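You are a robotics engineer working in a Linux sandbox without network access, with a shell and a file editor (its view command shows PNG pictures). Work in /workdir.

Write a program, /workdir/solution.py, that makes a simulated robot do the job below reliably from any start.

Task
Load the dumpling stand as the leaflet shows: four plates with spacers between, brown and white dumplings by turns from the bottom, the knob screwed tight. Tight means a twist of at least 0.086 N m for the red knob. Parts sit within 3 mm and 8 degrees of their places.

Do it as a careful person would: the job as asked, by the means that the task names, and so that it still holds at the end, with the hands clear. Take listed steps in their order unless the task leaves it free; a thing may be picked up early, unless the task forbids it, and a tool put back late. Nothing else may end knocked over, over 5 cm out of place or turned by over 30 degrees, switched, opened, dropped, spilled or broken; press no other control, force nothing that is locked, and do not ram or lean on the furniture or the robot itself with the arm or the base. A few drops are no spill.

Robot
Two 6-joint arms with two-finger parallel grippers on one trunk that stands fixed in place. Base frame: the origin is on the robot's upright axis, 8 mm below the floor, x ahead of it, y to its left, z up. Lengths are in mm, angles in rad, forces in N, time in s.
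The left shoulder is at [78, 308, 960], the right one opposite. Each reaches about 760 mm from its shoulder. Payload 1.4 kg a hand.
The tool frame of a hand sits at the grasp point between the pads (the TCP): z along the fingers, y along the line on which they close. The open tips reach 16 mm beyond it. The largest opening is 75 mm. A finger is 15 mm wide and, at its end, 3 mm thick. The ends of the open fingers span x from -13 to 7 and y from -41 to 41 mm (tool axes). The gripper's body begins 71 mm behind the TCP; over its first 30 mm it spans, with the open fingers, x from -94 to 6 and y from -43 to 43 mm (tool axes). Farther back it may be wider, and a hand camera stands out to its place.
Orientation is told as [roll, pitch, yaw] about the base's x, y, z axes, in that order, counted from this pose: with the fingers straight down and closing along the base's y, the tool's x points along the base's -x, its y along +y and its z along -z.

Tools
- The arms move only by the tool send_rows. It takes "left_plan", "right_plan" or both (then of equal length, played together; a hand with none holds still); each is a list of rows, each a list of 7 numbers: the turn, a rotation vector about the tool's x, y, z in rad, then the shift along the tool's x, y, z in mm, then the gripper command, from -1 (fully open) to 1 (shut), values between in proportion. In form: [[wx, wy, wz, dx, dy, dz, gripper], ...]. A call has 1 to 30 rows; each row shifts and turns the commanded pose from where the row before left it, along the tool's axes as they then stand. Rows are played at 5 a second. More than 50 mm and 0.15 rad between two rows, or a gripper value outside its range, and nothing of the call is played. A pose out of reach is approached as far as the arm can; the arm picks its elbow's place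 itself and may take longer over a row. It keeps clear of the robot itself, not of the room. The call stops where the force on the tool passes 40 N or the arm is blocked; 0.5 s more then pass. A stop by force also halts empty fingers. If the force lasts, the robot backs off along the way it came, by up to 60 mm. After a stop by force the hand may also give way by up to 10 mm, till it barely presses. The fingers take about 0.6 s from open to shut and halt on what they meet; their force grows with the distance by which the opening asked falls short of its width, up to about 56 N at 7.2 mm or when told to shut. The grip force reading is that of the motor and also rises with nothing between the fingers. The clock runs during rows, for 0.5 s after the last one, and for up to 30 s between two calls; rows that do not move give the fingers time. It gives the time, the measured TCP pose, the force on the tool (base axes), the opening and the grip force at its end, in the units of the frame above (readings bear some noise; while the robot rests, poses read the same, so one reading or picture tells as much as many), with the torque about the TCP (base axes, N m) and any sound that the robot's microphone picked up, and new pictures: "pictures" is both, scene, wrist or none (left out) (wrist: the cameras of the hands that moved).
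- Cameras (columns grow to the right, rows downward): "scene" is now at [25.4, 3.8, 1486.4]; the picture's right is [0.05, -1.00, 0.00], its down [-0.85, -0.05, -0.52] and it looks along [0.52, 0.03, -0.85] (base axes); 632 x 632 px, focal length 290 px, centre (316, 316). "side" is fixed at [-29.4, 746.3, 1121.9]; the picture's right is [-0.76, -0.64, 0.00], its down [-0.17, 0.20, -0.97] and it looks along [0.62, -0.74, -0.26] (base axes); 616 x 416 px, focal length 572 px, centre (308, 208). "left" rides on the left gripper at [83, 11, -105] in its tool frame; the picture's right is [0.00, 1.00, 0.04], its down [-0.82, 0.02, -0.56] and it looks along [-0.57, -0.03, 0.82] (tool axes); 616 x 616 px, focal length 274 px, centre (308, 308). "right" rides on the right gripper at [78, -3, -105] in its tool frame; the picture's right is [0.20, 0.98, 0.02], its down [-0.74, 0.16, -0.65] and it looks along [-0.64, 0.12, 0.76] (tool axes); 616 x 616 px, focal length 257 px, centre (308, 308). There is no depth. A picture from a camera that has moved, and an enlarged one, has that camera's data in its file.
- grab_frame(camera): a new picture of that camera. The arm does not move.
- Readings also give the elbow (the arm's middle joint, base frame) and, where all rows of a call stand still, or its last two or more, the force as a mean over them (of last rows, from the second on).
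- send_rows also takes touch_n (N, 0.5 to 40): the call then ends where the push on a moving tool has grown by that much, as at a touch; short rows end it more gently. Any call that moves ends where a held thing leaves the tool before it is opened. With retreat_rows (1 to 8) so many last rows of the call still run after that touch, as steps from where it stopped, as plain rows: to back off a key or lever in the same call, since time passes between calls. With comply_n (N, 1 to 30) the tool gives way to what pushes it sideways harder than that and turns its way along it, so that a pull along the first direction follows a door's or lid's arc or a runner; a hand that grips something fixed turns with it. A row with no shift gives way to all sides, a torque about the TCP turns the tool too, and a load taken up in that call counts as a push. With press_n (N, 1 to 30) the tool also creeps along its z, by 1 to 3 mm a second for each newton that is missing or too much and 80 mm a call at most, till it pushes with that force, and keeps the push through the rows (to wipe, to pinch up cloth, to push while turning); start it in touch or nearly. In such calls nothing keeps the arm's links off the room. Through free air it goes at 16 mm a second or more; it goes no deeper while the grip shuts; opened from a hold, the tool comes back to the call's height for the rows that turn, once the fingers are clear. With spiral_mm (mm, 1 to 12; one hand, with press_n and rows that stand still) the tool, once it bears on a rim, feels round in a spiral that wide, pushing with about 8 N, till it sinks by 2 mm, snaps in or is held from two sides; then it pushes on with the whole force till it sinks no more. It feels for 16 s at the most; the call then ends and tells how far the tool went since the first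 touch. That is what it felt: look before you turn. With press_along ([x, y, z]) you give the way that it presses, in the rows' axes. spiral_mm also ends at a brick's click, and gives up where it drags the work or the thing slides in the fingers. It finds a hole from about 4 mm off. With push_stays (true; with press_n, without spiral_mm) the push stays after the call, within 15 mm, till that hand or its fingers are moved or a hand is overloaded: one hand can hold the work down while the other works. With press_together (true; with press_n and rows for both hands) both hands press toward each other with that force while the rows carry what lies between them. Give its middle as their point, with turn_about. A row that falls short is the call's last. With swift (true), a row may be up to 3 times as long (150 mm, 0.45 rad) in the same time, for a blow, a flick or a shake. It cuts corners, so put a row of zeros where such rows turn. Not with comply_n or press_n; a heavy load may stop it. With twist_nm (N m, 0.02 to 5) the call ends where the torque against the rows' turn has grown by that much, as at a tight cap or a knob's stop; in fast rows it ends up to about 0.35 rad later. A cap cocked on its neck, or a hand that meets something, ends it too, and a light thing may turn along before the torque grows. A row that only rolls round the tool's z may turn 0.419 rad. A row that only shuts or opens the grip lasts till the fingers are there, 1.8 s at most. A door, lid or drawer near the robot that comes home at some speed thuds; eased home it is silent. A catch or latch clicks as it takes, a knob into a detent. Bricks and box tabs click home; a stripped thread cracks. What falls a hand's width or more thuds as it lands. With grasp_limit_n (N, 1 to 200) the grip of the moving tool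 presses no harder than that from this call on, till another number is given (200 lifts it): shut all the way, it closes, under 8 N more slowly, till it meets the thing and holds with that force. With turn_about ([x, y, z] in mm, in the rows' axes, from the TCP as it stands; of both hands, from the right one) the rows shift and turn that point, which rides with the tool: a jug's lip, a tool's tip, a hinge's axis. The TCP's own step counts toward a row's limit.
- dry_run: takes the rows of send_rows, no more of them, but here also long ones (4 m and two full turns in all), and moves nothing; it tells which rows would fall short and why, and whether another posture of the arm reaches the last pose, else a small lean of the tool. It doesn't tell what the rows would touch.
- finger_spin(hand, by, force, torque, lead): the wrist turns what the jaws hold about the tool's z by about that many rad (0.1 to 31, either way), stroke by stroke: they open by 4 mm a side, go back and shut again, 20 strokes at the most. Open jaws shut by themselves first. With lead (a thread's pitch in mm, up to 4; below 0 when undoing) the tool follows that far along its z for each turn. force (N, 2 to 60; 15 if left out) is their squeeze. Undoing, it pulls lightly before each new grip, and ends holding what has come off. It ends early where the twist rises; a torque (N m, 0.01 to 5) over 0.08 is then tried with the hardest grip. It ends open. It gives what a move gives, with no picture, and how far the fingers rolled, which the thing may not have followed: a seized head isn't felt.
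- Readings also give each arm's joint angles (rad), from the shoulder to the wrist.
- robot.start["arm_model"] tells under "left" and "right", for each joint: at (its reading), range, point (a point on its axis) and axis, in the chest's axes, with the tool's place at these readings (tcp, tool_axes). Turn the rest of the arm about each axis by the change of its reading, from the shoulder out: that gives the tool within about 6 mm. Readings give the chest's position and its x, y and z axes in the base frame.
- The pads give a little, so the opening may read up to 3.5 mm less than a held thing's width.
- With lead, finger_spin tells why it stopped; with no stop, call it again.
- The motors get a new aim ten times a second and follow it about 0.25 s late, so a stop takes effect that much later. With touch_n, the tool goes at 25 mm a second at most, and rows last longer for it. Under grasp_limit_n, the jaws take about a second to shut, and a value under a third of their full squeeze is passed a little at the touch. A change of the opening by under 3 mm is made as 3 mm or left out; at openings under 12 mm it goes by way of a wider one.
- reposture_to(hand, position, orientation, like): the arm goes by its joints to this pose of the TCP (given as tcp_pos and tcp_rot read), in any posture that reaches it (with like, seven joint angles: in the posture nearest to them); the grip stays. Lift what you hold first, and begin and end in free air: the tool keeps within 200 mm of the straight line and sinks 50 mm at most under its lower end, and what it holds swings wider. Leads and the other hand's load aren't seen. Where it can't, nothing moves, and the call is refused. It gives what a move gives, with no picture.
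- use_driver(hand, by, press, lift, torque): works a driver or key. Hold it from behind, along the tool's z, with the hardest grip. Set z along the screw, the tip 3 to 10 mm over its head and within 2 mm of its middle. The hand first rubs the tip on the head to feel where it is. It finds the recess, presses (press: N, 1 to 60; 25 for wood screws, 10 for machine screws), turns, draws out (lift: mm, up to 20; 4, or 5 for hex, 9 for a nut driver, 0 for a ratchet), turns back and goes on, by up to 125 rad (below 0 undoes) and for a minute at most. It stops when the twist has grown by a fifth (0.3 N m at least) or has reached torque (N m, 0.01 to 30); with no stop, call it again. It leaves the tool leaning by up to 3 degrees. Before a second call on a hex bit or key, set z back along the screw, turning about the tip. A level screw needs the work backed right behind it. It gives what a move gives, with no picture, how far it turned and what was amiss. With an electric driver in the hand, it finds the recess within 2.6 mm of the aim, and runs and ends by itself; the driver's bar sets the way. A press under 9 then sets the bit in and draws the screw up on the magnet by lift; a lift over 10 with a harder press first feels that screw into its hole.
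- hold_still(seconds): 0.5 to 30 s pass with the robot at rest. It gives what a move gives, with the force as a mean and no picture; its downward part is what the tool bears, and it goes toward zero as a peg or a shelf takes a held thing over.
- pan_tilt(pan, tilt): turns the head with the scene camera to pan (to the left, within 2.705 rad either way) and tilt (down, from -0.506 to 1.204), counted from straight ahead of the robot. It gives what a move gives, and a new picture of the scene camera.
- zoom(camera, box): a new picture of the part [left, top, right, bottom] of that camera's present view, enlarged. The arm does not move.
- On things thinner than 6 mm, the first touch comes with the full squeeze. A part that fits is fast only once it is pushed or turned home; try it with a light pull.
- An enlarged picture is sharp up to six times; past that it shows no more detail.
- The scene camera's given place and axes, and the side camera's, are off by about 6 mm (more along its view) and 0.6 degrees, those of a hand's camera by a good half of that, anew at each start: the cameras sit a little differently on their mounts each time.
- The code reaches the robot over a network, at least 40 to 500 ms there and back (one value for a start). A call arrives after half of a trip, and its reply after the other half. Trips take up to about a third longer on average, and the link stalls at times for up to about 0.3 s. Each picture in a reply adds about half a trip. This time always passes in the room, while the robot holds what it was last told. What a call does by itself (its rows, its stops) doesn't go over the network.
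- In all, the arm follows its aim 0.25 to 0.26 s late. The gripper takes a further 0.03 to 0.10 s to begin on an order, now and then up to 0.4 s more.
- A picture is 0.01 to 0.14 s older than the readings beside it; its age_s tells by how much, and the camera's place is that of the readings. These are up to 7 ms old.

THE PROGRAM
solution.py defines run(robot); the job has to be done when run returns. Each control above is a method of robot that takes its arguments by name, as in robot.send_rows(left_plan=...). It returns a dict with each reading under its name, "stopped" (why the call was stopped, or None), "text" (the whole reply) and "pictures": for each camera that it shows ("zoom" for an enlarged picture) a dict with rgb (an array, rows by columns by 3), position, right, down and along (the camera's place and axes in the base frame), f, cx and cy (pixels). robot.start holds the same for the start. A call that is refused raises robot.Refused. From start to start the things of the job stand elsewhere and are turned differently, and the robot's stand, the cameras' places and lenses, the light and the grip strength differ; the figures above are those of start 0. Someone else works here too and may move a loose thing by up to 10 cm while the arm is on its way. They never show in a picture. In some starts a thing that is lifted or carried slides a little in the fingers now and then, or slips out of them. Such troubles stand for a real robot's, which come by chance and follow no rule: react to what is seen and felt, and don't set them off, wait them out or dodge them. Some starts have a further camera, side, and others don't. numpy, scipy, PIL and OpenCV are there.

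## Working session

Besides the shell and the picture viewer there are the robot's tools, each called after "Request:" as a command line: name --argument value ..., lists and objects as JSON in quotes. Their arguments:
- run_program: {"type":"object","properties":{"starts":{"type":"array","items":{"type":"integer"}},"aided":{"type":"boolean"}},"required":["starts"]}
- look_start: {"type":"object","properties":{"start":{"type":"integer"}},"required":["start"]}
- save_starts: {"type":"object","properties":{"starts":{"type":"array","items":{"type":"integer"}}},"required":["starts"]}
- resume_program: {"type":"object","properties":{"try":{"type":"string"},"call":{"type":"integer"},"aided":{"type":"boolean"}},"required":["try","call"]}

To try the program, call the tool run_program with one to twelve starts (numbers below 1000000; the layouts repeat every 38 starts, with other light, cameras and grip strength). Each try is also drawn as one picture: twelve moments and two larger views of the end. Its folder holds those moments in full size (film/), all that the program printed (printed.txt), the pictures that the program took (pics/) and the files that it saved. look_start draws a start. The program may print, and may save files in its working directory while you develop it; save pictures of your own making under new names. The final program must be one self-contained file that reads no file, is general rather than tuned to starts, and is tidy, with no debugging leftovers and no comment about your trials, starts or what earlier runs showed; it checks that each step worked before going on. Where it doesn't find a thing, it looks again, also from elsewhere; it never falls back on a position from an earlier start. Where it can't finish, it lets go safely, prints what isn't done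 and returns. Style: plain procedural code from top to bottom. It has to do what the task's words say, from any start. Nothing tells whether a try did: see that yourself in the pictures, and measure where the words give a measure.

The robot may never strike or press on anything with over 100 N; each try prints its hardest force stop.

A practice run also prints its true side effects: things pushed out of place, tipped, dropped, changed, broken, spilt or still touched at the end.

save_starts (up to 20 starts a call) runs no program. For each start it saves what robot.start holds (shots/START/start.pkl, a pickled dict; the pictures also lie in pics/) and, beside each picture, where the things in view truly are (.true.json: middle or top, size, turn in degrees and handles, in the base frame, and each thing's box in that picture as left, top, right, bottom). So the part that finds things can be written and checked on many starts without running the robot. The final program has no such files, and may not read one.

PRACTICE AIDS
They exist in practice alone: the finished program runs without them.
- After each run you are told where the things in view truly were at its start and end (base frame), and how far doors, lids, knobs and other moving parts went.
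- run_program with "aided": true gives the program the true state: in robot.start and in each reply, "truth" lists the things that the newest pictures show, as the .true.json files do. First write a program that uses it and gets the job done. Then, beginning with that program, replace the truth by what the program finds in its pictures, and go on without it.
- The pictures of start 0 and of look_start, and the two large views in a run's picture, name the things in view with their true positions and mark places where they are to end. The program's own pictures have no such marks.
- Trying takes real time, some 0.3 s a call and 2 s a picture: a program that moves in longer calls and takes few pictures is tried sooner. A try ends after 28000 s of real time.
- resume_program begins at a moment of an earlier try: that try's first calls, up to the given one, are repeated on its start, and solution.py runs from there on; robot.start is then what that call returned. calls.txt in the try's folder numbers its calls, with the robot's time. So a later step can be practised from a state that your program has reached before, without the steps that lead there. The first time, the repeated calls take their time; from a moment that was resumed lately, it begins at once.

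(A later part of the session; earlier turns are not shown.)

View /workdir/runs/068_start29/film.png

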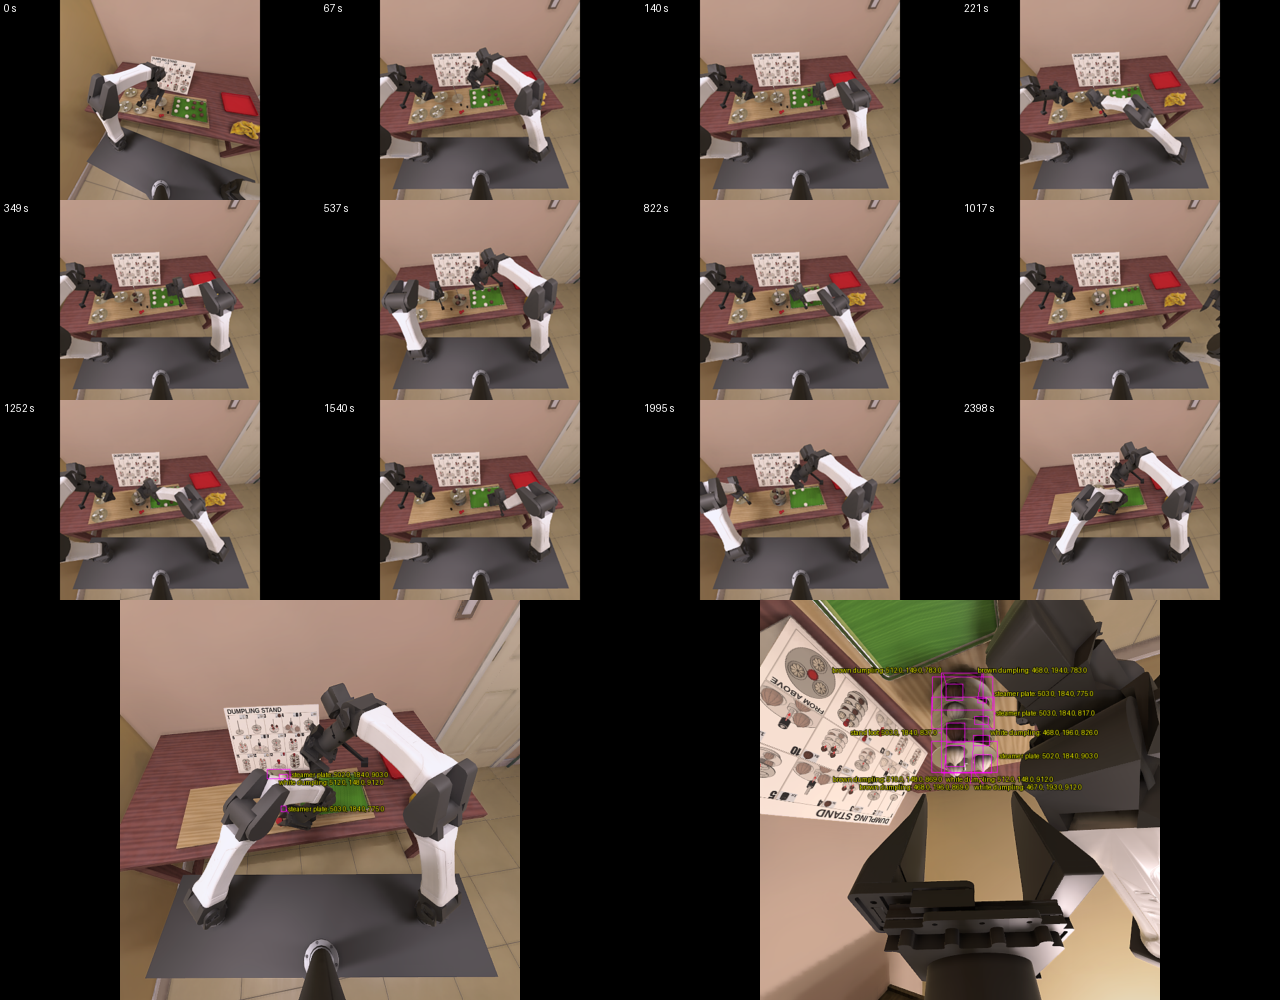

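```bash
cd /workdir && ls runs/068_start29 && cat runs/068_start29/printed.txt | tail -20 && tail -60 runs/068_start29/calls.txt | cut -c1-260
```

```text
calls.txt
film
film.png
pics
printed.txt
solution.py
Stopped, as the left arm fell short of its aim. Not done: red knob.
The hands may not be clear: the left arm fell short of its aim.
1944 2333.6 s send_rows
1945 2334.6 s send_rows
1946 2335.5 s send_rows
1947 2336.5 s send_rows
1948 2337.2 s send_rows
1949 2337.3 s zoom
1950 2337.6 s zoom
1951 2339.1 s send_rows
1952 2341.9 s send_rows
1953 2344.7 s send_rows
1954 2344.8 s zoom
1955 2345.2 s zoom
1956 2345.5 s zoom
1957 2346.4 s reposture_to
1958 2347.2 s reposture_to
1959 2352.3 s send_rows
1960 2352.4 s grab_frame
1961 2354.6 s send_rows
1962 2355.6 s send_rows
1963 2357.5 s send_rows
1964 2357.6 s grab_frame
1965 2358.8 s send_rows
1966 2359.7 s send_rows
1967 2360.5 s send_rows
1968 2362.3 s send_rows
1969 2364.2 s send_rows
1970 2364.3 s grab_frame
1971 2369.8 s send_rows
1972 2370.6 s reposture_to
1973 2371.3 s send_rows
1974 2372.5 s send_rows
1975 2373.3 s send_rows
1976 2374.1 s reposture_to
1977 2374.8 s send_rows
1978 2376.0 s send_rows
1979 2376.8 s send_rows
1980 2377.6 s reposture_to
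1981 2378.3 s send_rows
1982 2379.5 s send_rows
1983 2380.3 s send_rows
1984 2381.0 s reposture_to
1985 2381.8 s send_rows
1986 2383.0 s send_rows
1987 2383.8 s send_rows
1988 2384.5 s reposture_to
1989 2385.3 s send_rows
1990 2386.5 s send_rows
1991 2387.2 s send_rows
1992 2388.0 s reposture_to
1993 2388.8 s send_rows
1994 2389.9 s send_rows
1995 2390.7 s send_rows
1996 2391.5 s reposture_to
1997 2392.2 s send_rows
1998 2393.4 s send_rows
1999 2394.2 s send_rows
2000 2395.0 s reposture_to
2001 2395.9 s send_rows
2002 2397.0 s send_rows
2003 2397.8 s send_rows
```

```bash
cd /workdir && wc -l src/* && cat ed.py final.sh mk.sh && ls runs/068_start29/pics | tail -30
```

```text
  219 src/1_geometry.py
  183 src/2_model.py
  381 src/3_vision.py
  230 src/4_motion.py
  970 src/5_task.py
   63 src/9_dev.py
 2046 total
G='/workdir/src/1_geometry.py'; M='/workdir/src/2_model.py'; V='/workdir/src/3_vision.py'; O='/workdir/src/4_motion.py'; K='/workdir/src/5_task.py'; D='/workdir/src/9_dev.py'
def sub(f,a,b):
    s=open(f).read(); assert s.count(a)==1,(f,a,s.count(a)); open(f,'w').write(s.replace(a,b))
def redef(f,name,new):
    import re
    s=open(f).read(); a=s.index('\ndef '+name+'(')+1; m=re.search(r'\n\n\n\S',s[a:]); b=a+m.start()+1 if m else len(s)
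    open(f,'w').write(s[:a]+new.lstrip('\n')+s[b:] if new else s[:a]+s[b+2:])
#!/bin/sh
cat /workdir/src/[1-5]_*.py | grep -v -E '^\s*trace\(' | sed 's/for n in range(int(MOST_TURNS/for _ in range(int(MOST_TURNS/' > /workdir/solution.py
python3 -m py_compile /workdir/solution.py && awk 'length>120{print "long", NR}' /workdir/solution.py; grep -n -E '[^.]trace|DEV|nm\(' /workdir/solution.py; python3 -m pyflakes /workdir/solution.py 2>&1 | head; wc -l /workdir/solution.py
#!/bin/sh
cat /workdir/src/[1-9]_*.py "$@" > /workdir/solution.py
878_right.json
878_right.png
941_zoom.json
941_zoom.png
942_right.json
942_right.png
943_zoom.json
943_zoom.png
944_zoom.json
944_zoom.png
946_zoom.json
946_zoom.png
947_zoom.json
947_zoom.png
955_zoom.json
955_zoom.png
956_zoom.json
956_zoom.png
960_zoom.json
960_zoom.png
961_zoom.json
961_zoom.png
962_zoom.json
962_zoom.png
966_right.json
966_right.png
967_zoom.json
967_zoom.png
970_right.json
970_right.png
```

```bash
cd /workdir && sed -n 1,560p solution.py
```

```text
"""Loads the dumpling stand: plate, three dumplings and spacer, tier by tier, then screws the knob on.

Cameras, arms and parts are nodes of one model with a common covariance. Every picture refines it by
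fitting the parts' outlines, which also calibrates the arms. Lengths are in mm, angles in rad.
"""
import contextlib
import itertools

import cv2
import numpy as np
from scipy.spatial import ConvexHull, cKDTree
from scipy.spatial.transform import Rotation

DEG = np.pi / 180
SIDE = {'left': 1, 'right': -1}
OTHER = {'left': 'right', 'right': 'left'}
RNG = np.random.default_rng(0)
norm = np.linalg.norm
inv = np.linalg.inv


# ---------------------------------------------------------------- poses and kinematics

JOINT_AXES = (2, 1, 1, 1, 2, 0)
LINKS = ((20, 0, 0), (0, 0, 264), (245, 0, 60), (74, 0, 0), (0, 0, 0), (166.3, 0, -44))
JOINT_LIMITS = np.array([1.7, 1.5, 3.05, 1.535, 1.535, 2.058])
GEAR_PLAY = .0035
DOWN = np.diag([-1., 1, -1, 1])


def motion(v):
    """The pose given by a shift and a rotation vector."""
    T = np.eye(4)
    T[:3, :3] = cv2.Rodrigues(np.array(v[3:6], float))[0]
    T[:3, 3] = v[:3]
    return T


def vector(T):
    return np.r_[T[:3, 3], cv2.Rodrigues(T[:3, :3].copy())[0].ravel()]


def shift(x, y, z):
    return np.array([[1, 0, 0, x], [0, 1, 0, y], [0, 0, 1, z], [0, 0, 0, 1.]])


def turn(axis, angle):
    T = np.eye(4)
    i, j = (axis + 1) % 3, (axis + 2) % 3
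    T[i, i] = T[j, j] = np.cos(angle)
    T[j, i] = np.sin(angle)
    T[i, j] = -T[j, i]
    return T


def apply(T, points):
    return np.asarray(points) @ T[:3, :3].T + T[:3, 3]


def adjoint(T):
    x, y, z = T[:3, 3]
    A = np.zeros((6, 6))
    A[:3, :3] = A[3:, 3:] = T[:3, :3]
    A[:3, 3:] = np.array([[0, -z, y], [z, 0, -x], [-y, x, 0]]) @ T[:3, :3]
    return A


def wrap(angle, period=2 * np.pi):
    return (angle + period / 2) % period - period / 2


def bearing(v):
    return np.arctan2(v[1], v[0])


def lean_of(T):
    return np.arccos(np.clip(T[2, 2], -1, 1))


def raised(T, height):
    return shift(0, 0, height) @ T


def attitude(heading, tilt):
    """A hand whose fingers close level and are tilted from straight down toward the heading."""
    return turn(2, heading) @ turn(1, -tilt) @ DOWN


def between(A, B, step, angle=0.12):
    """Poses along the straight way from A to B, without A."""
    v = vector(inv(A) @ B)
    n = int(max(norm(v[:3]) / step, norm(v[3:]) / angle)) + 1
    return [A @ motion(v * k / n) for k in range(1, n + 1)]


def arm_base(side):
    return shift(60, 300 * SIDE[side], 960)


def chain(q):
    """The frames of the six joints and of the tool, in the arm's base."""
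    T = np.eye(4)
    frames = []
    for axis, angle, link in zip(JOINT_AXES, q - [0, 0, np.pi / 2, 0, 0, 0], LINKS):
        frames.append(T @ turn(axis, angle))
        T = frames[-1] @ shift(*link)
    return frames + [T @ turn(1, np.pi / 2)]


def jacobian(frames):
    back = inv(frames[6])
    return np.array([adjoint(back @ F)[:, 3 + axis] for F, axis in zip(frames, JOINT_AXES)]).T


def solve(T):
    """The joint angles for a tool pose in the arm's base, and how far the arm is from full stretch."""
    wrist = apply(T, [-44, 0, -166.3])
    swing = bearing(wrist)
    R = turn(2, -swing) @ T
    yaw = np.arcsin(np.clip(R[1, 2], -1, 1))
    pitch = np.arctan2(-R[0, 2], -R[2, 2]) + np.pi / 2
    rest = turn(2, -yaw) @ turn(1, -pitch) @ R
    roll = np.arctan2(rest[2, 1], rest[1, 1])
    out, up = norm(wrist[:2]) - 20 - 74 * np.cos(pitch), wrist[2] + 74 * np.sin(pitch)
    upper, fore, span = 264, np.hypot(245, 60), np.hypot(out, up)
    bend = np.arccos(np.clip((span ** 2 - upper ** 2 - fore ** 2) / (2 * upper * fore), -1, 1))
    shoulder = np.arctan2(out, up) - np.arctan2(fore * np.sin(bend), upper + fore * np.cos(bend))
    elbow = bend + np.arctan2(60, 245)
    nod = pitch + np.pi / 2 - shoulder - elbow
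    return np.array([swing, shoulder, elbow, nod, yaw, roll]), (upper + fore - span) / 120


def agility(q):
    """How far the arm is from the singular postures of its elbow and wrist, from 0 to 1."""
    return np.sin(q[2] - np.arctan2(60, 245)) * np.cos(q[4])


def gravity_torques(frames):
    torques = np.zeros(6)
    origins = np.array([F[:3, 3] for F in frames[:6]])
    axes = np.array([F[:3, axis] for F, axis in zip(frames, JOINT_AXES)])
    for joint, mass, centre in ((1, 1.3, (0, 0, 132)), (2, .95, (122, 0, 30)), (3, .83, (70, 0, 30)),
                                (5, .6, (81, 0, 0))):
        lever = apply(frames[joint], centre) - origins
        torques[:joint + 1] += (9.81e-3 * mass * (lever[:, 0] * axes[:, 1] - lever[:, 1] * axes[:, 0]))[:joint + 1]
    return torques


# ---------------------------------------------------------------- shapes at full size

ROD_TOP, THREAD_END, COLLAR_TOP, WELL_RING, WELL_FLOOR, TRAY_FLOOR, TRAY_RIM = 195, 177.5, 15.6, 40, 2.8, 4, 14
HEIGHT = {'stand': ROD_TOP, 'plate': 24, 'spacer': 22, 'knob': 42.2, 'dumpling': 36.6}
RADIUS = {'stand': 56.5, 'plate': 69, 'spacer': 9, 'knob': 15.5, 'dumpling': 18}
MIDDLE = {'stand': 6, 'plate': 11, 'spacer': 11, 'knob': 23, 'dumpling': 14}
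ROUGHNESS = {'stand': .15, 'plate': .2, 'spacer': .15, 'knob': .45, 'dumpling': .55}
WELLS = [turn(2, k * 120 * DEG) @ shift(WELL_RING, 0, 0) for k in range(3)]

# Turned profiles as (radius, height, mark). A ring marked 1 shows as a silhouette, 2 as a ridge, 3 as a groove.
BUN = [(0, 0, 0), (13, 0, 1), (16.1, 3.1, 1), (17.8, 8.3, 1), (18, 14.5, 1), (15.5, 20.7, 1), (10.5, 27, 1),
       (4.4, 32.1, 1), (1.4, 36.6, 1), (0, 36.6, 0)]
PROFILES = {
    'stand': [((0, 0, 0), [(0, 0, 0), (56.5, 0, 1), (56.5, 6.3, 2), (13, 8.5, 3), (11.1, 15.6, 2), (4, 15.6, 0),
                           (4, 191, 1), (2, 195, 1), (0, 195, 0)])],
    'plate': [((0, 0, 0), [(0, 10, 0), (69, 10, 0), (69, 11, 2), (9, 11, 0), (9, 23.7, 2), (4.6, 24, 2),
                           (4.6, 23.9, 0)])]
    + [(well[:3, 3], [(26, 11, 0), (24, 11, 2), (15, WELL_FLOOR, 3), (0, WELL_FLOOR, 0)]) for well in WELLS],
    'spacer': [((0, 0, 0), [(0, 0, 0), (9, .3, 1), (9, 21.7, 2), (4.6, 22, 2), (4.6, 21.9, 0)])],
    'knob': [((0, 0, 0), [(0, 0, 0), (11, 0, 1), (11, 23, 0), (15.5, 26, 1), (15.5, 38.7, 1), (12.2, 42.2, 1),
                          (0, 42.2, 0)])],
    'dumpling': [((0, 0, 0), BUN)],
}


def rings(profile):
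    """Points on circles round the z axis."""
    return np.array([(r * np.cos(a), r * np.sin(a), z) for r, z, *_ in profile
                     for a in np.linspace(0, 2 * np.pi, int(8 + r / 2), endpoint=False)])


def solid(points):
    """A convex body: its corners, its face planes and a ball round it."""
    points = np.array(points, float)
    hull = ConvexHull(points)
    centre = (points.min(0) + points.max(0)) / 2
    return {'corners': points[hull.vertices], 'planes': np.unique(hull.equations.round(3), axis=0),
            'centre': centre, 'reach': norm(points - centre, axis=1).max()}


def box(xs, ys, zs):
    return solid(list(itertools.product(xs, ys, zs)))


def cylinder(r, low, high):
    return solid(rings([(r, low), (r, high)]))


SOLIDS = {
    'stand': [cylinder(56.5, 0, 6.3), cylinder(11.5, 0, COLLAR_TOP), cylinder(4, 0, 193)],
    'plate': [cylinder(69, 9.5, 11), cylinder(9, 0, 24)]
    + [solid(apply(well, rings([(16, 2), (24, 10)]))) for well in WELLS],
    'spacer': [cylinder(9, 0, 22)],
    'knob': [cylinder(11, 0, 26), solid(rings([(11, 23), (15.5, 26), (15.5, 38.7), (12.2, 42.2)]))],
    'dumpling': [solid(rings([(13, 0), (18, 7), (17.5, 17), (1, 36.6)]))],
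}
SKINS = {
    'stand': rings([(56.5, 6.3), (35, 7), (12, COLLAR_TOP)] + [(4, z) for z in range(27, ROD_TOP + 1, 8)]),
    'plate': np.vstack([rings([(69, 11), (9, 18), (9, 24)])] + [apply(well, rings([(24, 11)])) for well in WELLS]),
    'spacer': rings([(9, 8), (9, 15), (9, 22)]),
    'knob': rings([(11, 0), (11, 12), (15.5, 26), (15.5, 38.7), (12, 42.2)]),
    'dumpling': rings(BUN[1:-1]),
}

# The hand in the tool frame. A finger is given as (x, z, thickness), the outline of its tip as seen when open.
FINGER = [(7, 16, 3), (-5, 16, 3), (7, -50, 27), (7, -65, 27), (-91, -50, 25), (-93, -65, 27)]
FINGERTIP = [((-3, 37.5, 16), (5, 37.5, 16)), ((6.7, 38.1, 15.7), (6.7, 39.9, 15.7)), ((7, 40.2, 13.5), (7, 43, -2.5))]
HAND = [box((-93, 6), (-45, 45), (-65, -90)), box((-75, -13), (-31, 31), (-90, -200)),
        box((-20, 80), (-12, 12), (-110, -130))]
WRIST = box((-30, 104), (-36, 36), (-30, 75))
FOREARM = box((0, 245), (-36, 36), (25, 95))


# ---------------------------------------------------------------- the model of arms, cameras and parts

UNKNOWNS = 215
MODEL = {'used': 1, 'scale': .96, 'cov': np.zeros((UNKNOWNS, UNKNOWNS))}
NODES, PARTS, LOADED, ARMS, CAMERAS = [], [], [], {}, {}

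# An arm's unknowns: joint offsets, sag under gravity, gear play, and a rest that changes with the posture.
ARM_MEAN = np.r_[np.zeros(6), .0008, .0005, .007, .007, GEAR_PLAY, 0, np.zeros(6)]
ARM_REST = np.array([.002, .001, .001, .002, .003, .003])
ARM_SIGMA = np.r_[.012, .012, .006, .01, .05, .05, .001, .001, .004, .004, .0015, .003, ARM_REST]


def new_node(size=6, **fields):
    node = dict(fields, at=slice(MODEL['used'], MODEL['used'] + size))
    MODEL['used'] += size
    NODES.append(node)
    return node


def loosen(node, sigma):
    MODEL['cov'][node['at'], node['at']] += np.diag(np.square(sigma))


def attach(node, parent, pose, sigma):
    """Puts a node on a parent, with an uncertainty of its own."""
    node.update(on=parent, pose=pose)
    MODEL['cov'][node['at']] = 0
    MODEL['cov'][:, node['at']] = 0
    loosen(node, sigma)
    return node


def error_basis(arm, q):
    torques = gravity_torques(chain(q))
    one = np.eye(6)
    return np.c_[one, np.diag(torques)[:, 1:5], one[0] * arm['play'], one[4] * np.tanh(torques[4] / .05), one]


def where(node):
    """A node's true pose in the base frame."""
    return np.eye(4) if node is None else where(node['on']) @ node['pose']


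def sensitivity(node):
    """How a node moves, in its own axes, with each unknown."""
    if node is None:
        return np.zeros((6, UNKNOWNS))
    J = adjoint(inv(node['pose'])) @ sensitivity(node['on'])
    J[:, node['at']] = jacobian(node['frames']) @ node['basis'] if 'errors' in node else np.eye(6)
    return J


def pose_arm(arm):
    arm['frames'] = chain(arm['q'] + arm['basis'] @ arm['errors'])
    arm['pose'] = arm['frames'][6]


def absorb(G, prior, information, step):
    """Takes in a fit: G maps the unknowns to its variables, which moved by step from their prior."""
    gain = MODEL['cov'] @ G.T
    change = gain @ np.linalg.solve(prior, step)
    cov = MODEL['cov'] - gain @ np.linalg.solve(np.eye(len(G)) + information @ prior, information) @ gain.T
    MODEL['cov'] = (cov + cov.T) / 2
    MODEL['scale'] += change[0]
    for node in NODES:
        if 'errors' in node:
            node['errors'] += change[node['at']]
            pose_arm(node)
        else:
            node['pose'] = node['pose'] @ motion(change[node['at']])


def read_tool(reply, side):
    T = shift(*reply[side + '_tcp_pos'])
    T[:3, :3] = Rotation.from_euler('xyz', reply[side + '_tcp_rot']).as_matrix()
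    return T @ DOWN


def read_camera(picture):
    T = shift(*picture['position'])
    T[:3, :3] = Rotation.from_matrix(np.c_[picture['right'], picture['down'], picture['along']]).as_matrix()
    return T


def read_joints(reply, side):
    """The joint angles, sharpened by the finer reading of the tool's place."""
    j, s = reply[side + '_joint angles'], SIDE[side]
    q = np.array([-s * j[0], j[1], j[3], j[4], s * (j[5] - np.pi / 2), -s * j[6]])
    frames = chain(q)
    weight = np.repeat([.01, 1], 3)
    J = weight[:, None] * jacobian(frames)
    miss = weight * vector(inv(arm_base(side) @ frames[6]) @ read_tool(reply, side))
    return q + np.linalg.solve(np.eye(6) + J.T @ J, J.T @ miss)


def take_readings(reply):
    for side, arm in ARMS.items():
        q = read_joints(reply, side)
        play = np.clip(arm['play'] - (q[0] - arm['q'][0]) / GEAR_PLAY, -1, 1)
        keep = np.exp(-norm(q - arm['q']) / .8 - np.eye(6)[0] * abs(play - arm['play']) / 15)
        rest = slice(arm['at'].stop - 6, arm['at'].stop)
        MODEL['cov'][rest] *= keep[:, None]
        MODEL['cov'][:, rest] *= keep
        MODEL['cov'][rest, rest] += np.diag((1 - keep ** 2) * ARM_REST ** 2)
        arm['errors'][-6:] *= keep
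        arm.update(q=q, play=play, posture=list(reply[side + '_joint angles']), gap=reply[side + '_finger_gap'],
                   squeeze=reply[side + '_gripper_force'])
        arm['basis'] = error_basis(arm, q)
        pose_arm(arm)
    return reply


def build_model(reply):
    MODEL['cov'][0, 0] = .04 ** 2
    MODEL['board'] = attach(new_node(), None, shift(0, 0, 746), [0, 0, 15, 0, 0, 0])
    for side in SIDE:
        base = attach(new_node(), None, arm_base(side), [6, 6, 6, .012, .015, 0])
        q = read_joints(reply, side)
        arm = new_node(len(ARM_MEAN), side=side, errors=ARM_MEAN.copy(), q=q, play=0, grip=-1,
                       aim=read_tool(reply, side), sag=np.zeros(6), friction=FRICTION)
        ARMS[side] = attach(arm, base, np.eye(4), ARM_SIGMA)
        mount = inv(read_tool(reply, side)) @ read_camera(reply['pictures'][side])
        CAMERAS[side] = attach(new_node(), arm, mount, np.repeat([2.5, .004], 3))
    CAMERAS['scene'] = attach(new_node(), None, read_camera(reply['pictures']['scene']), np.zeros(6))
    for kind, colour, count in (('plate', 'steel', 4), ('stand', 'steel', 1), ('dumpling', 'brown', 6),
                                ('dumpling', 'white', 6), ('knob', 'red', 1), ('spacer', 'black', 3)):
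        for _ in range(count):
            PARTS.append(new_node(kind=kind, colour=colour, state='missing', on=None, pose=np.eye(4),
                                  doubts=0, redone=0))
    MODEL.update(stand=parts(kind='stand')[0], views=reply['pictures'], tray=np.zeros((0, 3)), vacant=[], troubles=0)
    take_readings(reply)


def parts(**wanted):
    return [part for part in PARTS if all(part[key] == value for key, value in wanted.items())]


def known_parts():
    return [part for part in PARTS if part['state'] != 'missing']


def sized(T):
    """A part's pose, made to take points of the full-size shape."""
    return T @ np.diag([MODEL['scale']] * 3 + [1])


def middle(part):
    return apply(sized(where(part)), [0, 0, MIDDLE[part['kind']]])


def on_rod(height):
    return apply(sized(where(MODEL['stand'])), [0, 0, height])


def tiers():
    return [part for part in LOADED if part['kind'] == 'plate']


def load_of(plate):
    return [part for part in LOADED if part['on'] is plate]


def threaded(kind):
    """The parts that were let go on the rod and are not yet known to sit well."""
    return [part for part in parts(kind=kind, state='loose') if part['on'] is MODEL['stand']]


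def held(side):
    return parts(state='held', side=side)


def carries_stand(side):
    return any(part is MODEL['stand'] for part in held(side))


def arm_solids(side, gap):
    """The bodies of an arm, each with the number of the frame that carries it."""
    fingers = [solid([(x, sign * (gap / 2 + y), z) for x, z, thick in FINGER for y in (0, thick)])
               for sign in (1, -1)]
    camera = solid(apply(CAMERAS[side]['pose'], list(itertools.product((-12, 12), (-12, 12), (-26, -1)))))
    return [(6, body) for body in fingers + HAND + [camera]] + [(3, WRIST), (2, FOREARM)]


# ---------------------------------------------------------------- seeing

def outline(kind, eye, step):
    """Points and tangents of the edges that a full-size part shows to an eye given in its frame."""
    points, tangents = [], []
    for centre, profile in PROFILES[kind]:
        e = eye - centre
        away, facing = norm(e[:2]), bearing(e)
        slopes = np.diff(np.array(profile)[:, :2], axis=0)
        for i, (r, z, mark) in enumerate(profile[:-1]):
            if mark and (mark < 3 or e[2] > .3 * away):
                a = np.linspace(0, 2 * np.pi, int(np.clip(2 * np.pi * r / step, 16, 120)), endpoint=False)
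                below, above = (dz * (away * np.cos(a) - r) > dr * (e[2] - z) for dr, dz in slopes[i - 1:i + 1])
                shows = (below ^ above, below | above, below & above)[mark - 1]
                if mark == 3 and slopes[i - 1, 1] < 0:
                    t = slopes[i - 1, 1] / (z - e[2])
                    shows &= abs((1 - t) * r * np.exp(1j * a) + t * away) < profile[i - 1][0] - 1
                a = facing + a[shows]
                points.append(centre + np.c_[r * np.cos(a), r * np.sin(a), z + 0 * a])
                tangents.append(np.c_[-np.sin(a), np.cos(a), 0 * a])
            dr, dz = slopes[i]
            if dz > .5 and abs(r + dr * (e[2] - z) / dz) < away:
                n = max(1, int(np.hypot(dr, dz) / step))
                t = (np.arange(n) + .5) / n
                for a in facing + np.array([1, -1]) * np.arccos((r + dr * (e[2] - z) / dz) / away):
                    points.append(centre + np.c_[(r + t * dr) * np.cos(a), (r + t * dr) * np.sin(a), z + t * dz])
                    tangents.append(np.tile([dr * np.cos(a), dr * np.sin(a), dz], (n, 1)) / np.hypot(dr, dz))
    points, tangents = np.vstack(points), np.vstack(tangents)
    own = {'plate': SOLIDS['plate'][1:2], 'knob': SOLIDS['knob'], 'stand': SOLIDS['stand'][1:]}.get(kind, [])
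    free = ~hidden(eye, points, [(np.eye(4), body) for body in own], -1)
    return points[free], tangents[free]


def hidden(eye, points, bodies, margin):
    """Which of the points are hidden from the eye by the bodies, each given with its inverse pose."""
    result = np.zeros(len(points), bool)
    for back, body in bodies:
        start = apply(back, eye)
        rays = apply(back, points) - start
        nearest = np.clip(rays @ (body['centre'] - start) / (rays ** 2).sum(1), 0, 1)
        near = norm(start + nearest[:, None] * rays - body['centre'], axis=1) < body['reach'] + margin
        if near.any():
            rate = rays[near] @ body['planes'][:, :3].T + 1e-9
            t = (margin - body['planes'] @ np.r_[start, 1]) / rate
            result[near] |= np.where(rate < 0, t, 0).max(1) < np.where(rate > 0, t, 1).min(1)
    return result


def project(picture, points):
    return [picture['cx'], picture['cy']] + picture['f'] * points[..., :2] / np.maximum(points[..., 2:], 1)


def sample(image, pixels):
    return cv2.remap(image, np.clip(pixels - .5, -9, 2000).astype(np.float32), None, cv2.INTER_LINEAR)


def normals(picture, T, points, tangents):
    pixels = project(picture, apply(T, points))
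    along = project(picture, apply(T, points + .01 * tangents)) - pixels
    return pixels, along[:, ::-1] * [-1, 1] / (norm(along, axis=1, keepdims=True) + 1e-12)


def edge_score(picture, pixels, across, blur):
    """How well each column of pixels lies on edges that run the right way."""
    if blur not in picture:
        gx, gy = (cv2.Sobel(picture['smooth'], cv2.CV_32F, i, 1 - i) / 8 for i in (1, 0))
        xx, xy, yy = (gx * gx).sum(2), (gx * gy).sum(2), (gy * gy).sum(2)
        picture[blur] = cv2.GaussianBlur(np.dstack([xx - yy, 2 * xy]) / (xx + yy + 40)[..., None], (0, 0), blur)
    way = np.c_[across[:, 0] ** 2 - across[:, 1] ** 2, 2 * across.prod(1)]
    return np.einsum('nkc,nc->k', sample(picture[blur], pixels), way) / len(way)


def nearest_edges(picture, pixels, across, reach):
    """The distance across the outline to the picture's edge at each pixel, and that edge's strength."""
    k = np.arange(-np.ceil(reach) - 1, np.ceil(reach) + 1.01, .5)
    line = pixels[:, None] + k[:, None] * across[:, None]
    along = (across[:, ::-1] * [1, -1])[:, None]
    colours = sum(sample(picture['smooth'], line + side * along) for side in (-1.5, 0, 1.5)) / 3
    g = norm(colours[:, 2:] - colours[:, :-2], axis=2)
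    k = k[2:-2]
    peaks = (g[:, 1:-1] >= g[:, :-2]) & (g[:, 1:-1] > g[:, 2:])
    j = (peaks * np.sqrt(g[:, 1:-1]) * np.exp(-.5 * (k / reach) ** 2)).argmax(1)
    before, peak, after = (g[np.arange(len(j)), j + i] for i in range(3))
    return k[j] + .25 * (before - after) / np.minimum(before - 2 * peak + after, -1e-6), peak * peaks.any(1)


def blockers(picture, part):
    bodies = [(inv(sized(where(other))), body) for other in known_parts() if other is not part
              for body in SOLIDS[other['kind']]]
    return bodies + picture['arms']


def match(picture, part):
    """Fits a part's outline. Gives the shares of it on edges and in view, how far it had to move, and the fit."""
    camera, kind, scale = picture['camera'], part['kind'], MODEL['scale']
    T = inv(where(camera)) @ where(part)
    size = picture['rgb'].shape[1::-1]
    pixel = norm(apply(T, [0, 0, HEIGHT[kind] / 2])) / picture['f']
    squash = np.eye(3)
    if kind == 'dumpling' and part['state'] == 'held':
        squash -= (1 - part['on']['gap'] / 2 / RADIUS[kind] / scale) * np.outer(*[part['pose'][1, :3]] * 2)
    eye = inv(squash) @ inv(T)[:3, 3] / scale
    points, tangents = np.array(outline(kind, eye, np.clip(2 * pixel, 1, 3))) @ squash
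    ahead = apply(sized(T), points)
    pixels = project(picture, ahead)
    seen = (pixels > 6).all(1) & (pixels < np.subtract(size, 6)).all(1) & (ahead[:, 2] > 30)
    if seen.sum() > 12:
        seen[seen] = ~hidden(where(camera)[:3, 3], apply(where(camera), ahead[seen]), blockers(picture, part), 1)
    if seen.sum() <= 12 or seen.mean() < .12 or RADIUS[kind] < 5 * pixel or kind == 'plate' and eye[2] < -5:
        return 0, 0, 0, None
    points, tangents = points[seen], tangents[seen]

    # The variables: the part's pose against the camera, the common scale, and a swelling of this outline alone.
    G = np.vstack([sensitivity(part) - adjoint(inv(T)) @ sensitivity(camera), np.eye(1, UNKNOWNS),
                   np.zeros(UNKNOWNS)])
    noise = np.hypot(ROUGHNESS[kind], .3 * pixel)
    own = np.r_[[.6 * noise] * 3, [.5 * noise / max(RADIUS[kind], HEIGHT[kind])] * 3, 1e-4,
                .003 + .7 * noise / RADIUS[kind]]
    prior = G @ MODEL['cov'] @ G.T + np.diag(own ** 2)
    swell = points - [0, 0, MIDDLE[kind]]
    flow = np.dstack([np.tile(axis, (len(points), 1)) for axis in np.eye(3)]
                     + [np.cross(axis, scale * points) for axis in np.eye(3)] + [points, swell])

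    def predict(step):
        moved = T @ motion(step)
        shape = (scale + step[6]) * points + step[7] * swell
        pixels, across = normals(picture, moved, shape, tangents)
        v, dv = apply(moved, shape)[..., None], moved[:3, :3] @ flow
        slope = picture['f'] * (dv[:, :2] - v[:, :2] * dv[:, 2:] / v[:, 2:]) / v[:, 2:]
        return pixels, across, slope, np.einsum('nc,nck->nk', across, slope)

    step = np.zeros(8)
    pixels, across, slope, A = predict(step)
    spread = np.sqrt(((A @ prior) * A).sum(1).mean())
    root, best, width = np.linalg.cholesky(prior), np.zeros(8), 1.7
    while width * spread > 1.5:
        draws = best + width * np.vstack([np.zeros(8), RNG.normal(size=(500, 8))])
        few = slice(None, None, len(points) // 120 + 1)
        moved = pixels[few, None] + (slope[few] @ root @ (draws - best).T).transpose(0, 2, 1)
        score = edge_score(picture, moved, across[few], 3 if width * spread > 6 else 1.5)
        best = draws[(score - .003 * (draws ** 2).sum(1)).argmax()]
        step, width = root @ best, width / 3
        pixels, across, slope, A = predict(step)
    sigma = noise / pixel
    for reach in np.array([4, 3, 2.5, 2, 1.5]) + 1.5 * sigma:
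        offsets, strength = nearest_edges(picture, pixels, across, reach)
        offsets = np.clip(offsets, -2 * reach, 2 * reach)
        target, miss = offsets + A @ step, offsets
        for _ in range(3):
            weight = (strength > 4) / (1 + (3 * miss / reach) ** 2) ** 2 / sigma ** 2
            weight *= min(.5, np.sqrt(3 / len(points)))
            information = A.T @ (A * weight[:, None])
            step = np.linalg.solve(inv(prior) + information, A.T @ (weight * target))
            miss = target - A @ step
        pixels, across, slope, A = predict(step)
    quality = np.mean((abs(miss) < .5 + 1.2 * sigma) & (strength > 6))
```

```bash
cd /workdir && cat src/4_motion.py src/9_dev.py
```

```text
# ---------------------------------------------------------------- moving

BENCH_EDGE, BENCH_TOP = 210, 897
BENCH = np.array([(BENCH_EDGE, y, BENCH_TOP) for y in range(-600, 601, 15)])
STIFFNESS = np.array([80e3, 80e3, 80e3, 13e3, 10e3, 10e3])
FRICTION = np.array([.003, .011, .011, .009, .005, .005])
JERK = np.array([.0013, .0022, .0025, .0025, .002, .0015])
STAND_WEIGHT, PART_WEIGHT = 6.3, .45


def joints_for(side, T):
    """The true joint angles for a true tool pose, and the margin that the motors have to their limits."""
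    arm = ARMS[side]
    q, span = solve(inv(where(arm['on'])) @ T)
    motor = q - arm['basis'] @ arm['errors']
    return q, min(span, (JOINT_LIMITS - abs(motor)).min())


def radial(side, point):
    return bearing(point[:2] - arm_base(side)[:2, 3])


def surroundings(side, gap, load=(), ignore=(), other_at=None):
    """What an arm and its load have to keep clear of, with the other hand where it is or at the given poses."""
    other = ARMS[OTHER[side]]
    skip = list(ignore) + held(side) + LOADED * carries_stand(side)
    points = [BENCH, apply(where(MODEL['board']), MODEL['tray'])]
    points += [apply(sized(where(part)), SKINS[part['kind']]) for part in known_parts()
               if not any(part is one for one in skip)]
    postures = [other['frames']] if other_at is None else [chain(joints_for(OTHER[side], T)[0]) for T in other_at]
    for frames, (joint, body) in itertools.product(postures, arm_solids(OTHER[side], other['gap'])):
        corners = body['corners'] + 15 * np.sign(body['corners'] - body['centre'])
        points.append(apply(where(other['on']) @ frames[joint], (2 * corners + corners[:, None]).reshape(-1, 3) / 3))
    bodies = [(joint, np.eye(4), body) for joint, body in arm_solids(side, gap)]
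    bodies += [(6, sized(part['pose']), body) for part in load for body in SOLIDS[part['kind']]]
    return {'side': side, 'points': cKDTree(np.vstack(points)), 'bodies': bodies, 'floor': where(MODEL['board'])[2, 3]}


def clearance(around, T, enough=30):
    """The free room round the arm at a tool pose; below zero in a collision or out of reach."""
    q, margin = joints_for(around['side'], T)
    room = min(enough, 400 * (margin - .025))
    if room < -30:
        return room
    frames, base = chain(q), where(ARMS[around['side']]['on'])
    for joint, pose, body in around['bodies']:
        F = base @ frames[joint] @ pose
        corners = apply(F, body['corners'])
        room = min(room, corners[:, 2].min() - around['floor'],
                   np.maximum(corners[:, 0] - BENCH_EDGE, corners[:, 2] - BENCH_TOP).min())
        near = around['points'].query_ball_point(apply(F, body['centre']), body['reach'] + enough)
        if near:
            planes = body['planes'] @ inv(F)
            room = min(room, (around['points'].data[near] @ planes[:, :3].T + planes[:, 3]).max(1).min())
    return room


def route(around, start, goal):
    """A free way between two tool poses: straight if it can be, else over points tried at random."""
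    ends = [(T, clearance(around, T)) for T in (start, goal)]

    def free(A, B, margin):
        path = between(A, B, 10, .05)
        return all(clearance(around, path[i]) >= min([margin] + [room - 1 + .12 * norm((path[i] - T)[:3, 3])
                                                                 for T, room in ends])
                   for i in [-1, *RNG.permutation(len(path) - 1)])

    ways = ([[start]], [[goal]])
    stops = [start, goal] if free(start, goal, 25) else None
    for attempt in range(900):
        if stops:
            return [T for A, B in zip(stops, stops[1:]) for T in between(A, B, 10, .05)]
        margin, wide = 25 * .998 ** attempt, min(1, .3 + attempt / 40) * RNG.uniform(.15, 1)
        via = start @ motion(vector(inv(start) @ goal) * np.clip(RNG.uniform(-.4, 1.4), 0, 1))
        via = shift(*wide * RNG.uniform([-150, -120, -20], [80, 120, 260])) @ via
        via = via @ motion(np.r_[0, 0, 0, RNG.normal(0, .25 * wide ** 2, 3)])
        for known in ways:
            known.sort(key=lambda way: norm((way[-1] - via)[:3, 3]) + 60 * len(way))
        links = [next((way + [via] for way in known[:5] if free(way[-1], via, margin)), None) for known in ways]
        for known, link in zip(ways, links):
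            known += [link] if link else []
        stops = links[0] + links[1][-2::-1] if all(links) else None
    raise RuntimeError(f"the {around['side']} arm finds no free way")


def way_out(around, T):
    """A pose above and behind a grip, from which the hand comes and goes most freely."""
    options = [raised(T, up) @ shift(0, 0, -back) for up, back in ((35, 20), (45, 0), (20, 40), (5, 55))]
    return max(options, key=lambda out: sum(clearance(around, P, 12) for P in between(T, out, 12)))


def send(robot, side, aims, **options):
    """Plays a list of motor aims, one a row, within the joints' limits."""
    arm = ARMS[side]
    aims, rows = np.clip(aims, -JOINT_LIMITS, JOINT_LIMITS), []
    for q in aims:
        for T in between(arm['aim'], arm_base(side) @ chain(q)[6], 48, .145):
            v = vector(inv(arm['aim']) @ T)
            rows.append([round(float(x), 9) for x in (*v[3:], *v[:3], arm['grip'])])
            arm['aim'] = T
    arm['aim'] = arm_base(side) @ chain(aims[-1])[6]
    for first in range(0, len(rows), 30):
        reply = take_readings(robot.send_rows(**{side + '_plan': rows[first:first + 30]}, **options))
        if reply['stopped']:
            for each in SIDE:
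                ARMS[each]['aim'] = read_tool(reply, each)
            raise RuntimeError(f"the {side} arm was stopped: {reply['stopped']}")
        if 'out of reach' in reply['text']:
            arm['aim'] = arm_base(side) @ chain(arm['q'] + arm['sag'])[6]
            raise RuntimeError(f'the {side} arm fell short of its aim')
    return reply


def anchor(robot, side):
    """States a resting arm's aim outright, as small errors add up over many rows."""
    arm = ARMS[side]
    T = arm_base(side) @ chain(arm['q'] + arm['sag'])[6]
    angles = Rotation.from_matrix((T @ DOWN)[:3, :3]).as_euler('xyz')
    with contextlib.suppress(robot.Refused):
        take_readings(robot.reposture_to(hand=side, position=T[:3, 3].tolist(), orientation=angles.tolist(),
                                         like=arm['posture']))
        arm['aim'] = T


def drive(robot, side, targets, learn=.3, push=0, **options):
    """Moves through true joint angles, aiming ahead by the joints' friction, the load and a push downward."""
    arm = ARMS[side]
    push -= (STAND_WEIGHT + PART_WEIGHT * len(LOADED)) * carries_stand(side)
    offset = arm['basis'] @ arm['errors']
    reached, ways, aims = arm['q'] + offset, np.zeros(6), []
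    for target in targets:
        moving = abs(target - reached) > 2e-4
        ways = np.where(moving, np.sign(target - reached), ways)
        reached = np.where(moving, target, reached)
        motor = reached - offset + np.eye(6)[0] * abs(ways[0]) * (ways[0] + arm['play']) * GEAR_PLAY
        frames = chain(reached)
        torques = -push * frames[6][2, :3] @ jacobian(frames)[:3]
        aims.append(motor + arm['sag'] + ways * arm['friction'] + torques / STIFFNESS)
    reply = send(robot, side, aims + aims[-1:], **options)
    short = (motor - arm['q']) * np.where(ways == 0, 2 * (abs(motor - arm['q']) > .003), 1)
    lesson = learn * np.clip(short, -.01, .01)
    arm['sag'] = np.clip(arm['sag'] + lesson, -.04, .04)
    arm['friction'] = np.clip(arm['friction'] + ways * lesson / 5, .5 * FRICTION, 2 * FRICTION)
    trace('drive', side, len(targets), ways, short, arm['sag'], arm['friction'])
    return reply


def follow(robot, side, path, **options):
    return drive(robot, side, [joints_for(side, T)[0] for T in path], **options)


def glide(robot, side, goal, step=6, **options):
    """A straight, slow move."""
    return follow(robot, side, between(where(ARMS[side]), goal, step, step / 100), **options)


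def travel(robot, side, goal):
    """A move through free air that speeds up and slows down gently."""
    arm = ARMS[side]
    if norm(vector(inv(where(arm)) @ goal) / np.repeat([12, .06], 3)) < 1:
        return
    around = surroundings(side, max(arm['gap'], 37.5 * (1 - arm['grip'])), held(side))
    path = [where(arm)] + route(around, where(arm), goal)
    joints = np.array([joints_for(side, T)[0] for T in path])
    t = np.linspace(0, 1, min(29, len(path) // 2 + 4))[1:]
    at = (3 * t ** 2 - 2 * t ** 3) * (len(path) - 1)
    drive(robot, side, np.array([np.interp(at, range(len(path)), column) for column in joints.T]).T)


def settle(robot, side, goal, across=.7, height=1., tries=10):
    """Nudges the fewest joints that it takes until the tool is that near the goal."""
    arm = ARMS[side]
    weight = np.kron(np.eye(2), goal[:3, :3]) / np.array([across, across, height, .015, .015, .04])[:, None]
    for attempt in range(tries):
        miss = weight @ vector(inv(where(arm)) @ goal)
        if norm(miss) < 1.2 + attempt / 10:
            break
        J = weight @ jacobian(arm['frames'])
        options = []
        for use in itertools.product((0, 1), repeat=6):
            step = np.linalg.lstsq(J * use, miss, rcond=None)[0] * use
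            options.append((norm(miss - J @ step) ** 2 + norm(J * JERK * use) ** 2, step))
        step = min(options[1:], key=lambda option: option[0])[1]
        drive(robot, side, [arm['q'] + arm['basis'] @ arm['errors'] + step], .5)
    trace('settle', side, attempt, (goal - where(arm))[:3, 3])
    return norm((goal - where(arm))[:3, 3])


def dip(robot, side, depth):
    """Lowers the tool by the shoulder alone, which keeps it from straying sideways."""
    arm = ARMS[side]
    step = np.eye(6)[1] * depth / (norm(arm['pose'][:2, 3]) - 20)
    drive(robot, side, [arm['q'] + arm['basis'] @ arm['errors'] + step * k / 5 for k in range(1, 6)], 0)


def ease_off(robot, side):
    """Takes back whatever the arm pushes with. Gives its aim."""
    rest = [ARMS[side]['q'] + ARMS[side]['sag']]
    send(robot, side, rest)
    return rest


def set_fingers(robot, side, gap, force=200, rest=None):
    """Moves the fingers, with the arm at rest."""
    rest = rest or ease_off(robot, side)
    ARMS[side]['grip'] = 1 - min(gap, 75) / 37.5
    send(robot, side, rest * 3, grasp_limit_n=force)


def snap(robot, name, point=None, width=0):
    """Takes a picture, enlarged to that width round a point if one is given."""
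    if point is None:
        return prepare(name, robot.grab_frame(camera=name)['pictures'][name])
    whole = MODEL['views'][name]
    ray = apply(inv(where(CAMERAS[name])), point)
    size = min(whole['rgb'].shape[:2])
    half = np.clip(whole['f'] * width / 2 / max(ray[2], 1), size / 12, size / 2)
    u, v = np.clip(project(whole, ray), half, size - half)
    reply = robot.zoom(camera=name, box=[int(u - half), int(v - half), int(u + half), int(v + half)])
    return prepare(name, reply['pictures']['zoom'])


def look(robot, names, point=None, width=0):
    """Fits the model to a new picture from each of these cameras, and marks the parts that they show."""
    for part in PARTS:
        part['seen'] = False
    for name in names:
        study(snap(robot, name, point, width))


import pickle, sys, os, traceback, time, copy
np.set_printoptions(precision=2, suppress=True, linewidth=250)
DEV = {'n': 0, 'fits': [], 'log': [], 'out': None, 't': 0, 'last': {}}
RESUME = None
def say(*a):
    if DEV['out'] is None: DEV['out'] = open('trace.txt', 'w')
    print(f"[{DEV['n']} {DEV['t']:.0f}s]", *[f'{x:.2f}' if isinstance(x, float) else x for x in a], file=DEV['out'], flush=True)
def nm(p): return (p['colour'] if p['kind'] == 'dumpling' else p['kind'])[:2] + str([i for i, x in enumerate(PARTS) if x is p][0])
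def caller():
    f = sys._getframe(2); o = []
    while f and f.f_code.co_name not in ('run', 'load', 'persist'): o.append(f.f_code.co_name); f = f.f_back
    return '<'.join([n for n in o[1:] if n != 'look'][:2])
def state(): return (dict(MODEL, views={k: dict(v, rgb=np.zeros(v['rgb'].shape[:2] + (0,))) for k, v in MODEL['views'].items()}), NODES, PARTS, LOADED, ARMS, CAMERAS, DEV['n'])
def restore(fn):
    m, n, p, l, a, c, DEV['n'] = pickle.load(open(fn, 'rb')); MODEL.update(m); NODES[:] = n; PARTS[:] = p; LOADED[:] = l; ARMS.update(a); CAMERAS.update(c)
def trace(what, *a):
    if what == 'fit': DEV['fits'].append(a)
    elif what == 'look':
        pic = a[0]; name = [k for k, v in CAMERAS.items() if v is pic['camera']][0]; im = pic['rgb'].copy(); F = [t for t in DEV['fits'] if t[0] is pic]; DEV['fits'] = []
        for t in F:
            ok = t[3] >= .55 and t[4] <= 30
            for u in t[2][::2]: cv2.circle(im, tuple(int(v) for v in np.clip((u - .5) * 16, -1e5, 1e5)), 8, (0, 255, 255) if ok else (255, 0, 255), -1, cv2.LINE_AA, 4)
        k = 1 if name == 'scene' else -1
        cv2.imwrite(f"o{pic.get('n', 0):04d}.jpg", im[::k, ::k, ::-1], [1, 88])
        say('look', name, caller(), f"s={MODEL['scale']:.3f}", len(F), ' '.join(f"{nm(t[1])}{'*' * (t[1]['state'] == 'held')}:{t[3]:.2f}/{t[4]:.0f}" + ('(%.1f %.1f %.1f|%.1f %.1f)' % (*t[7][:3], norm(t[7][3:5]) / DEG, t[7][5] / DEG) if t[1]['state'] == 'held' or t[4] > 8 else '') for t in F if t[1]['state'] == 'held' or t[3] < .55 or t[4] > 8))
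    elif what == 'drive': say('  drive', a[0], a[1], a[2].astype(int), (a[3] * 1e3).round(1), 'F', DEV['last'].get(a[0] + '_ft_force'), 'gap', DEV['last'].get(a[0] + '_finger_gap'))
    elif what == 'settle': say(' settle', caller(), *a)
    elif what == 'plan': b = a[1]; say('PLAN', float(a[0]), *([nm(b[0]), middle(b[0]).round(), b[1], np.degrees(b[2:4]).round(), b[4]['point'].round(), b[4].get('lean', '')] if b else []))
    elif what == 'axis':
        if DEV['n'] > 8 or a[2] > a[1]: say('axis', nm(a[0]), float(a[1]), float(a[2]), round(lean_of(a[3]) / DEG), round(bearing(a[3][:3, 2]) / DEG), middle(a[0]).round())
    elif what == 'reading': DEV.setdefault('rd', []).append(a[0])
    elif what == 'squeeze': rd = DEV.pop('rd'); say('NOTE', 'squeeze', a[0], [round(float(np.mean(rd)), 3)], len(rd))
    elif what == 'note': say('NOTE', *a)
    elif what == 'seek': DEV['fits'] = []; say('seek', nm(a[0]), np.array(a[1]) if len(a[1]) < 20 else (np.argmax(a[1]), np.sort(a[1])[-4:]))
    elif what == 'candidate':
        if a[2] and (DEV['n'] > 8 or a[0]['state'] != 'loose' or lean_of(a[0]['pose']) > .3): say('FOUND' if a[0]['state'] == 'loose' else 'cand', nm(a[0]), float(a[1]), middle(a[0]).round(), 'lean', lean_of(a[0]['pose']) / DEG, *[float(t[3]) for t in DEV['fits'][-1:]])
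        DEV['fits'] = []
    elif what == 'step': say('STEP', *a, [(nm(p), round(float(p['doubts']), 1)) for p in known_parts() if p['doubts'] > .9]); pickle.dump(state(), open(f"c{DEV['n']:04d}.pkl", 'wb'))
class Proxy:
    def __init__(s, robot): s.r = robot; s.start = robot.start; s.Refused = robot.Refused; s.truth = {}; s.keep('start', {}, robot.start)
    def keep(s, name, kw, r):
        for p in (r.get('pictures') or {}).values(): p['n'] = DEV['n']
        DEV['log'].append((name, kw, {k: ({c: {a: b for a, b in p.items() if a != 'rgb'} for c, p in v.items()} if k == 'pictures' else v) for k, v in r.items()}))
        if 'time_s' in r: DEV['t'] = r['time_s']; DEV['last'] = r
        extra = [l for l in r['text'].split('\n') if l and not l.startswith(('left_', 'right_', 'time_s', 'chest', 'head')) and 'times; it has' not in l and l != 'taken' and 'joints allow' not in l]
        if extra and name != 'start': say('TEXT', name, extra)
        for i, t in enumerate(r.get('truth') or []):
            v = (*t['centre'], t.get('tilt'), t.get('yaw')); old = s.truth.setdefault(t['name'], set())
            if v not in old and name != 'start' and (DEV['n'] > 30 or t['name'] == 'stand foot'): say('TRUTH', t['name'], v)
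            old.add(v)
    def __getattr__(s, name):
        def call(**kw):
            r = getattr(s.r, name)(**kw); DEV['n'] += 1; s.keep(name, kw, r); return r
        return call
_run = run
def run(robot):
    try:
        if RESUME: MODEL['vacant'] = []; restore(RESUME); robot = Proxy(robot); load(robot); withdraw(robot)
        else: _run(Proxy(robot))
    except BaseException: say(traceback.format_exc()); print(traceback.format_exc().splitlines()[-1])
    finally: pickle.dump(DEV['log'], open('log.pkl', 'wb')); say('END', len(LOADED), 'cpu', time.process_time())
```

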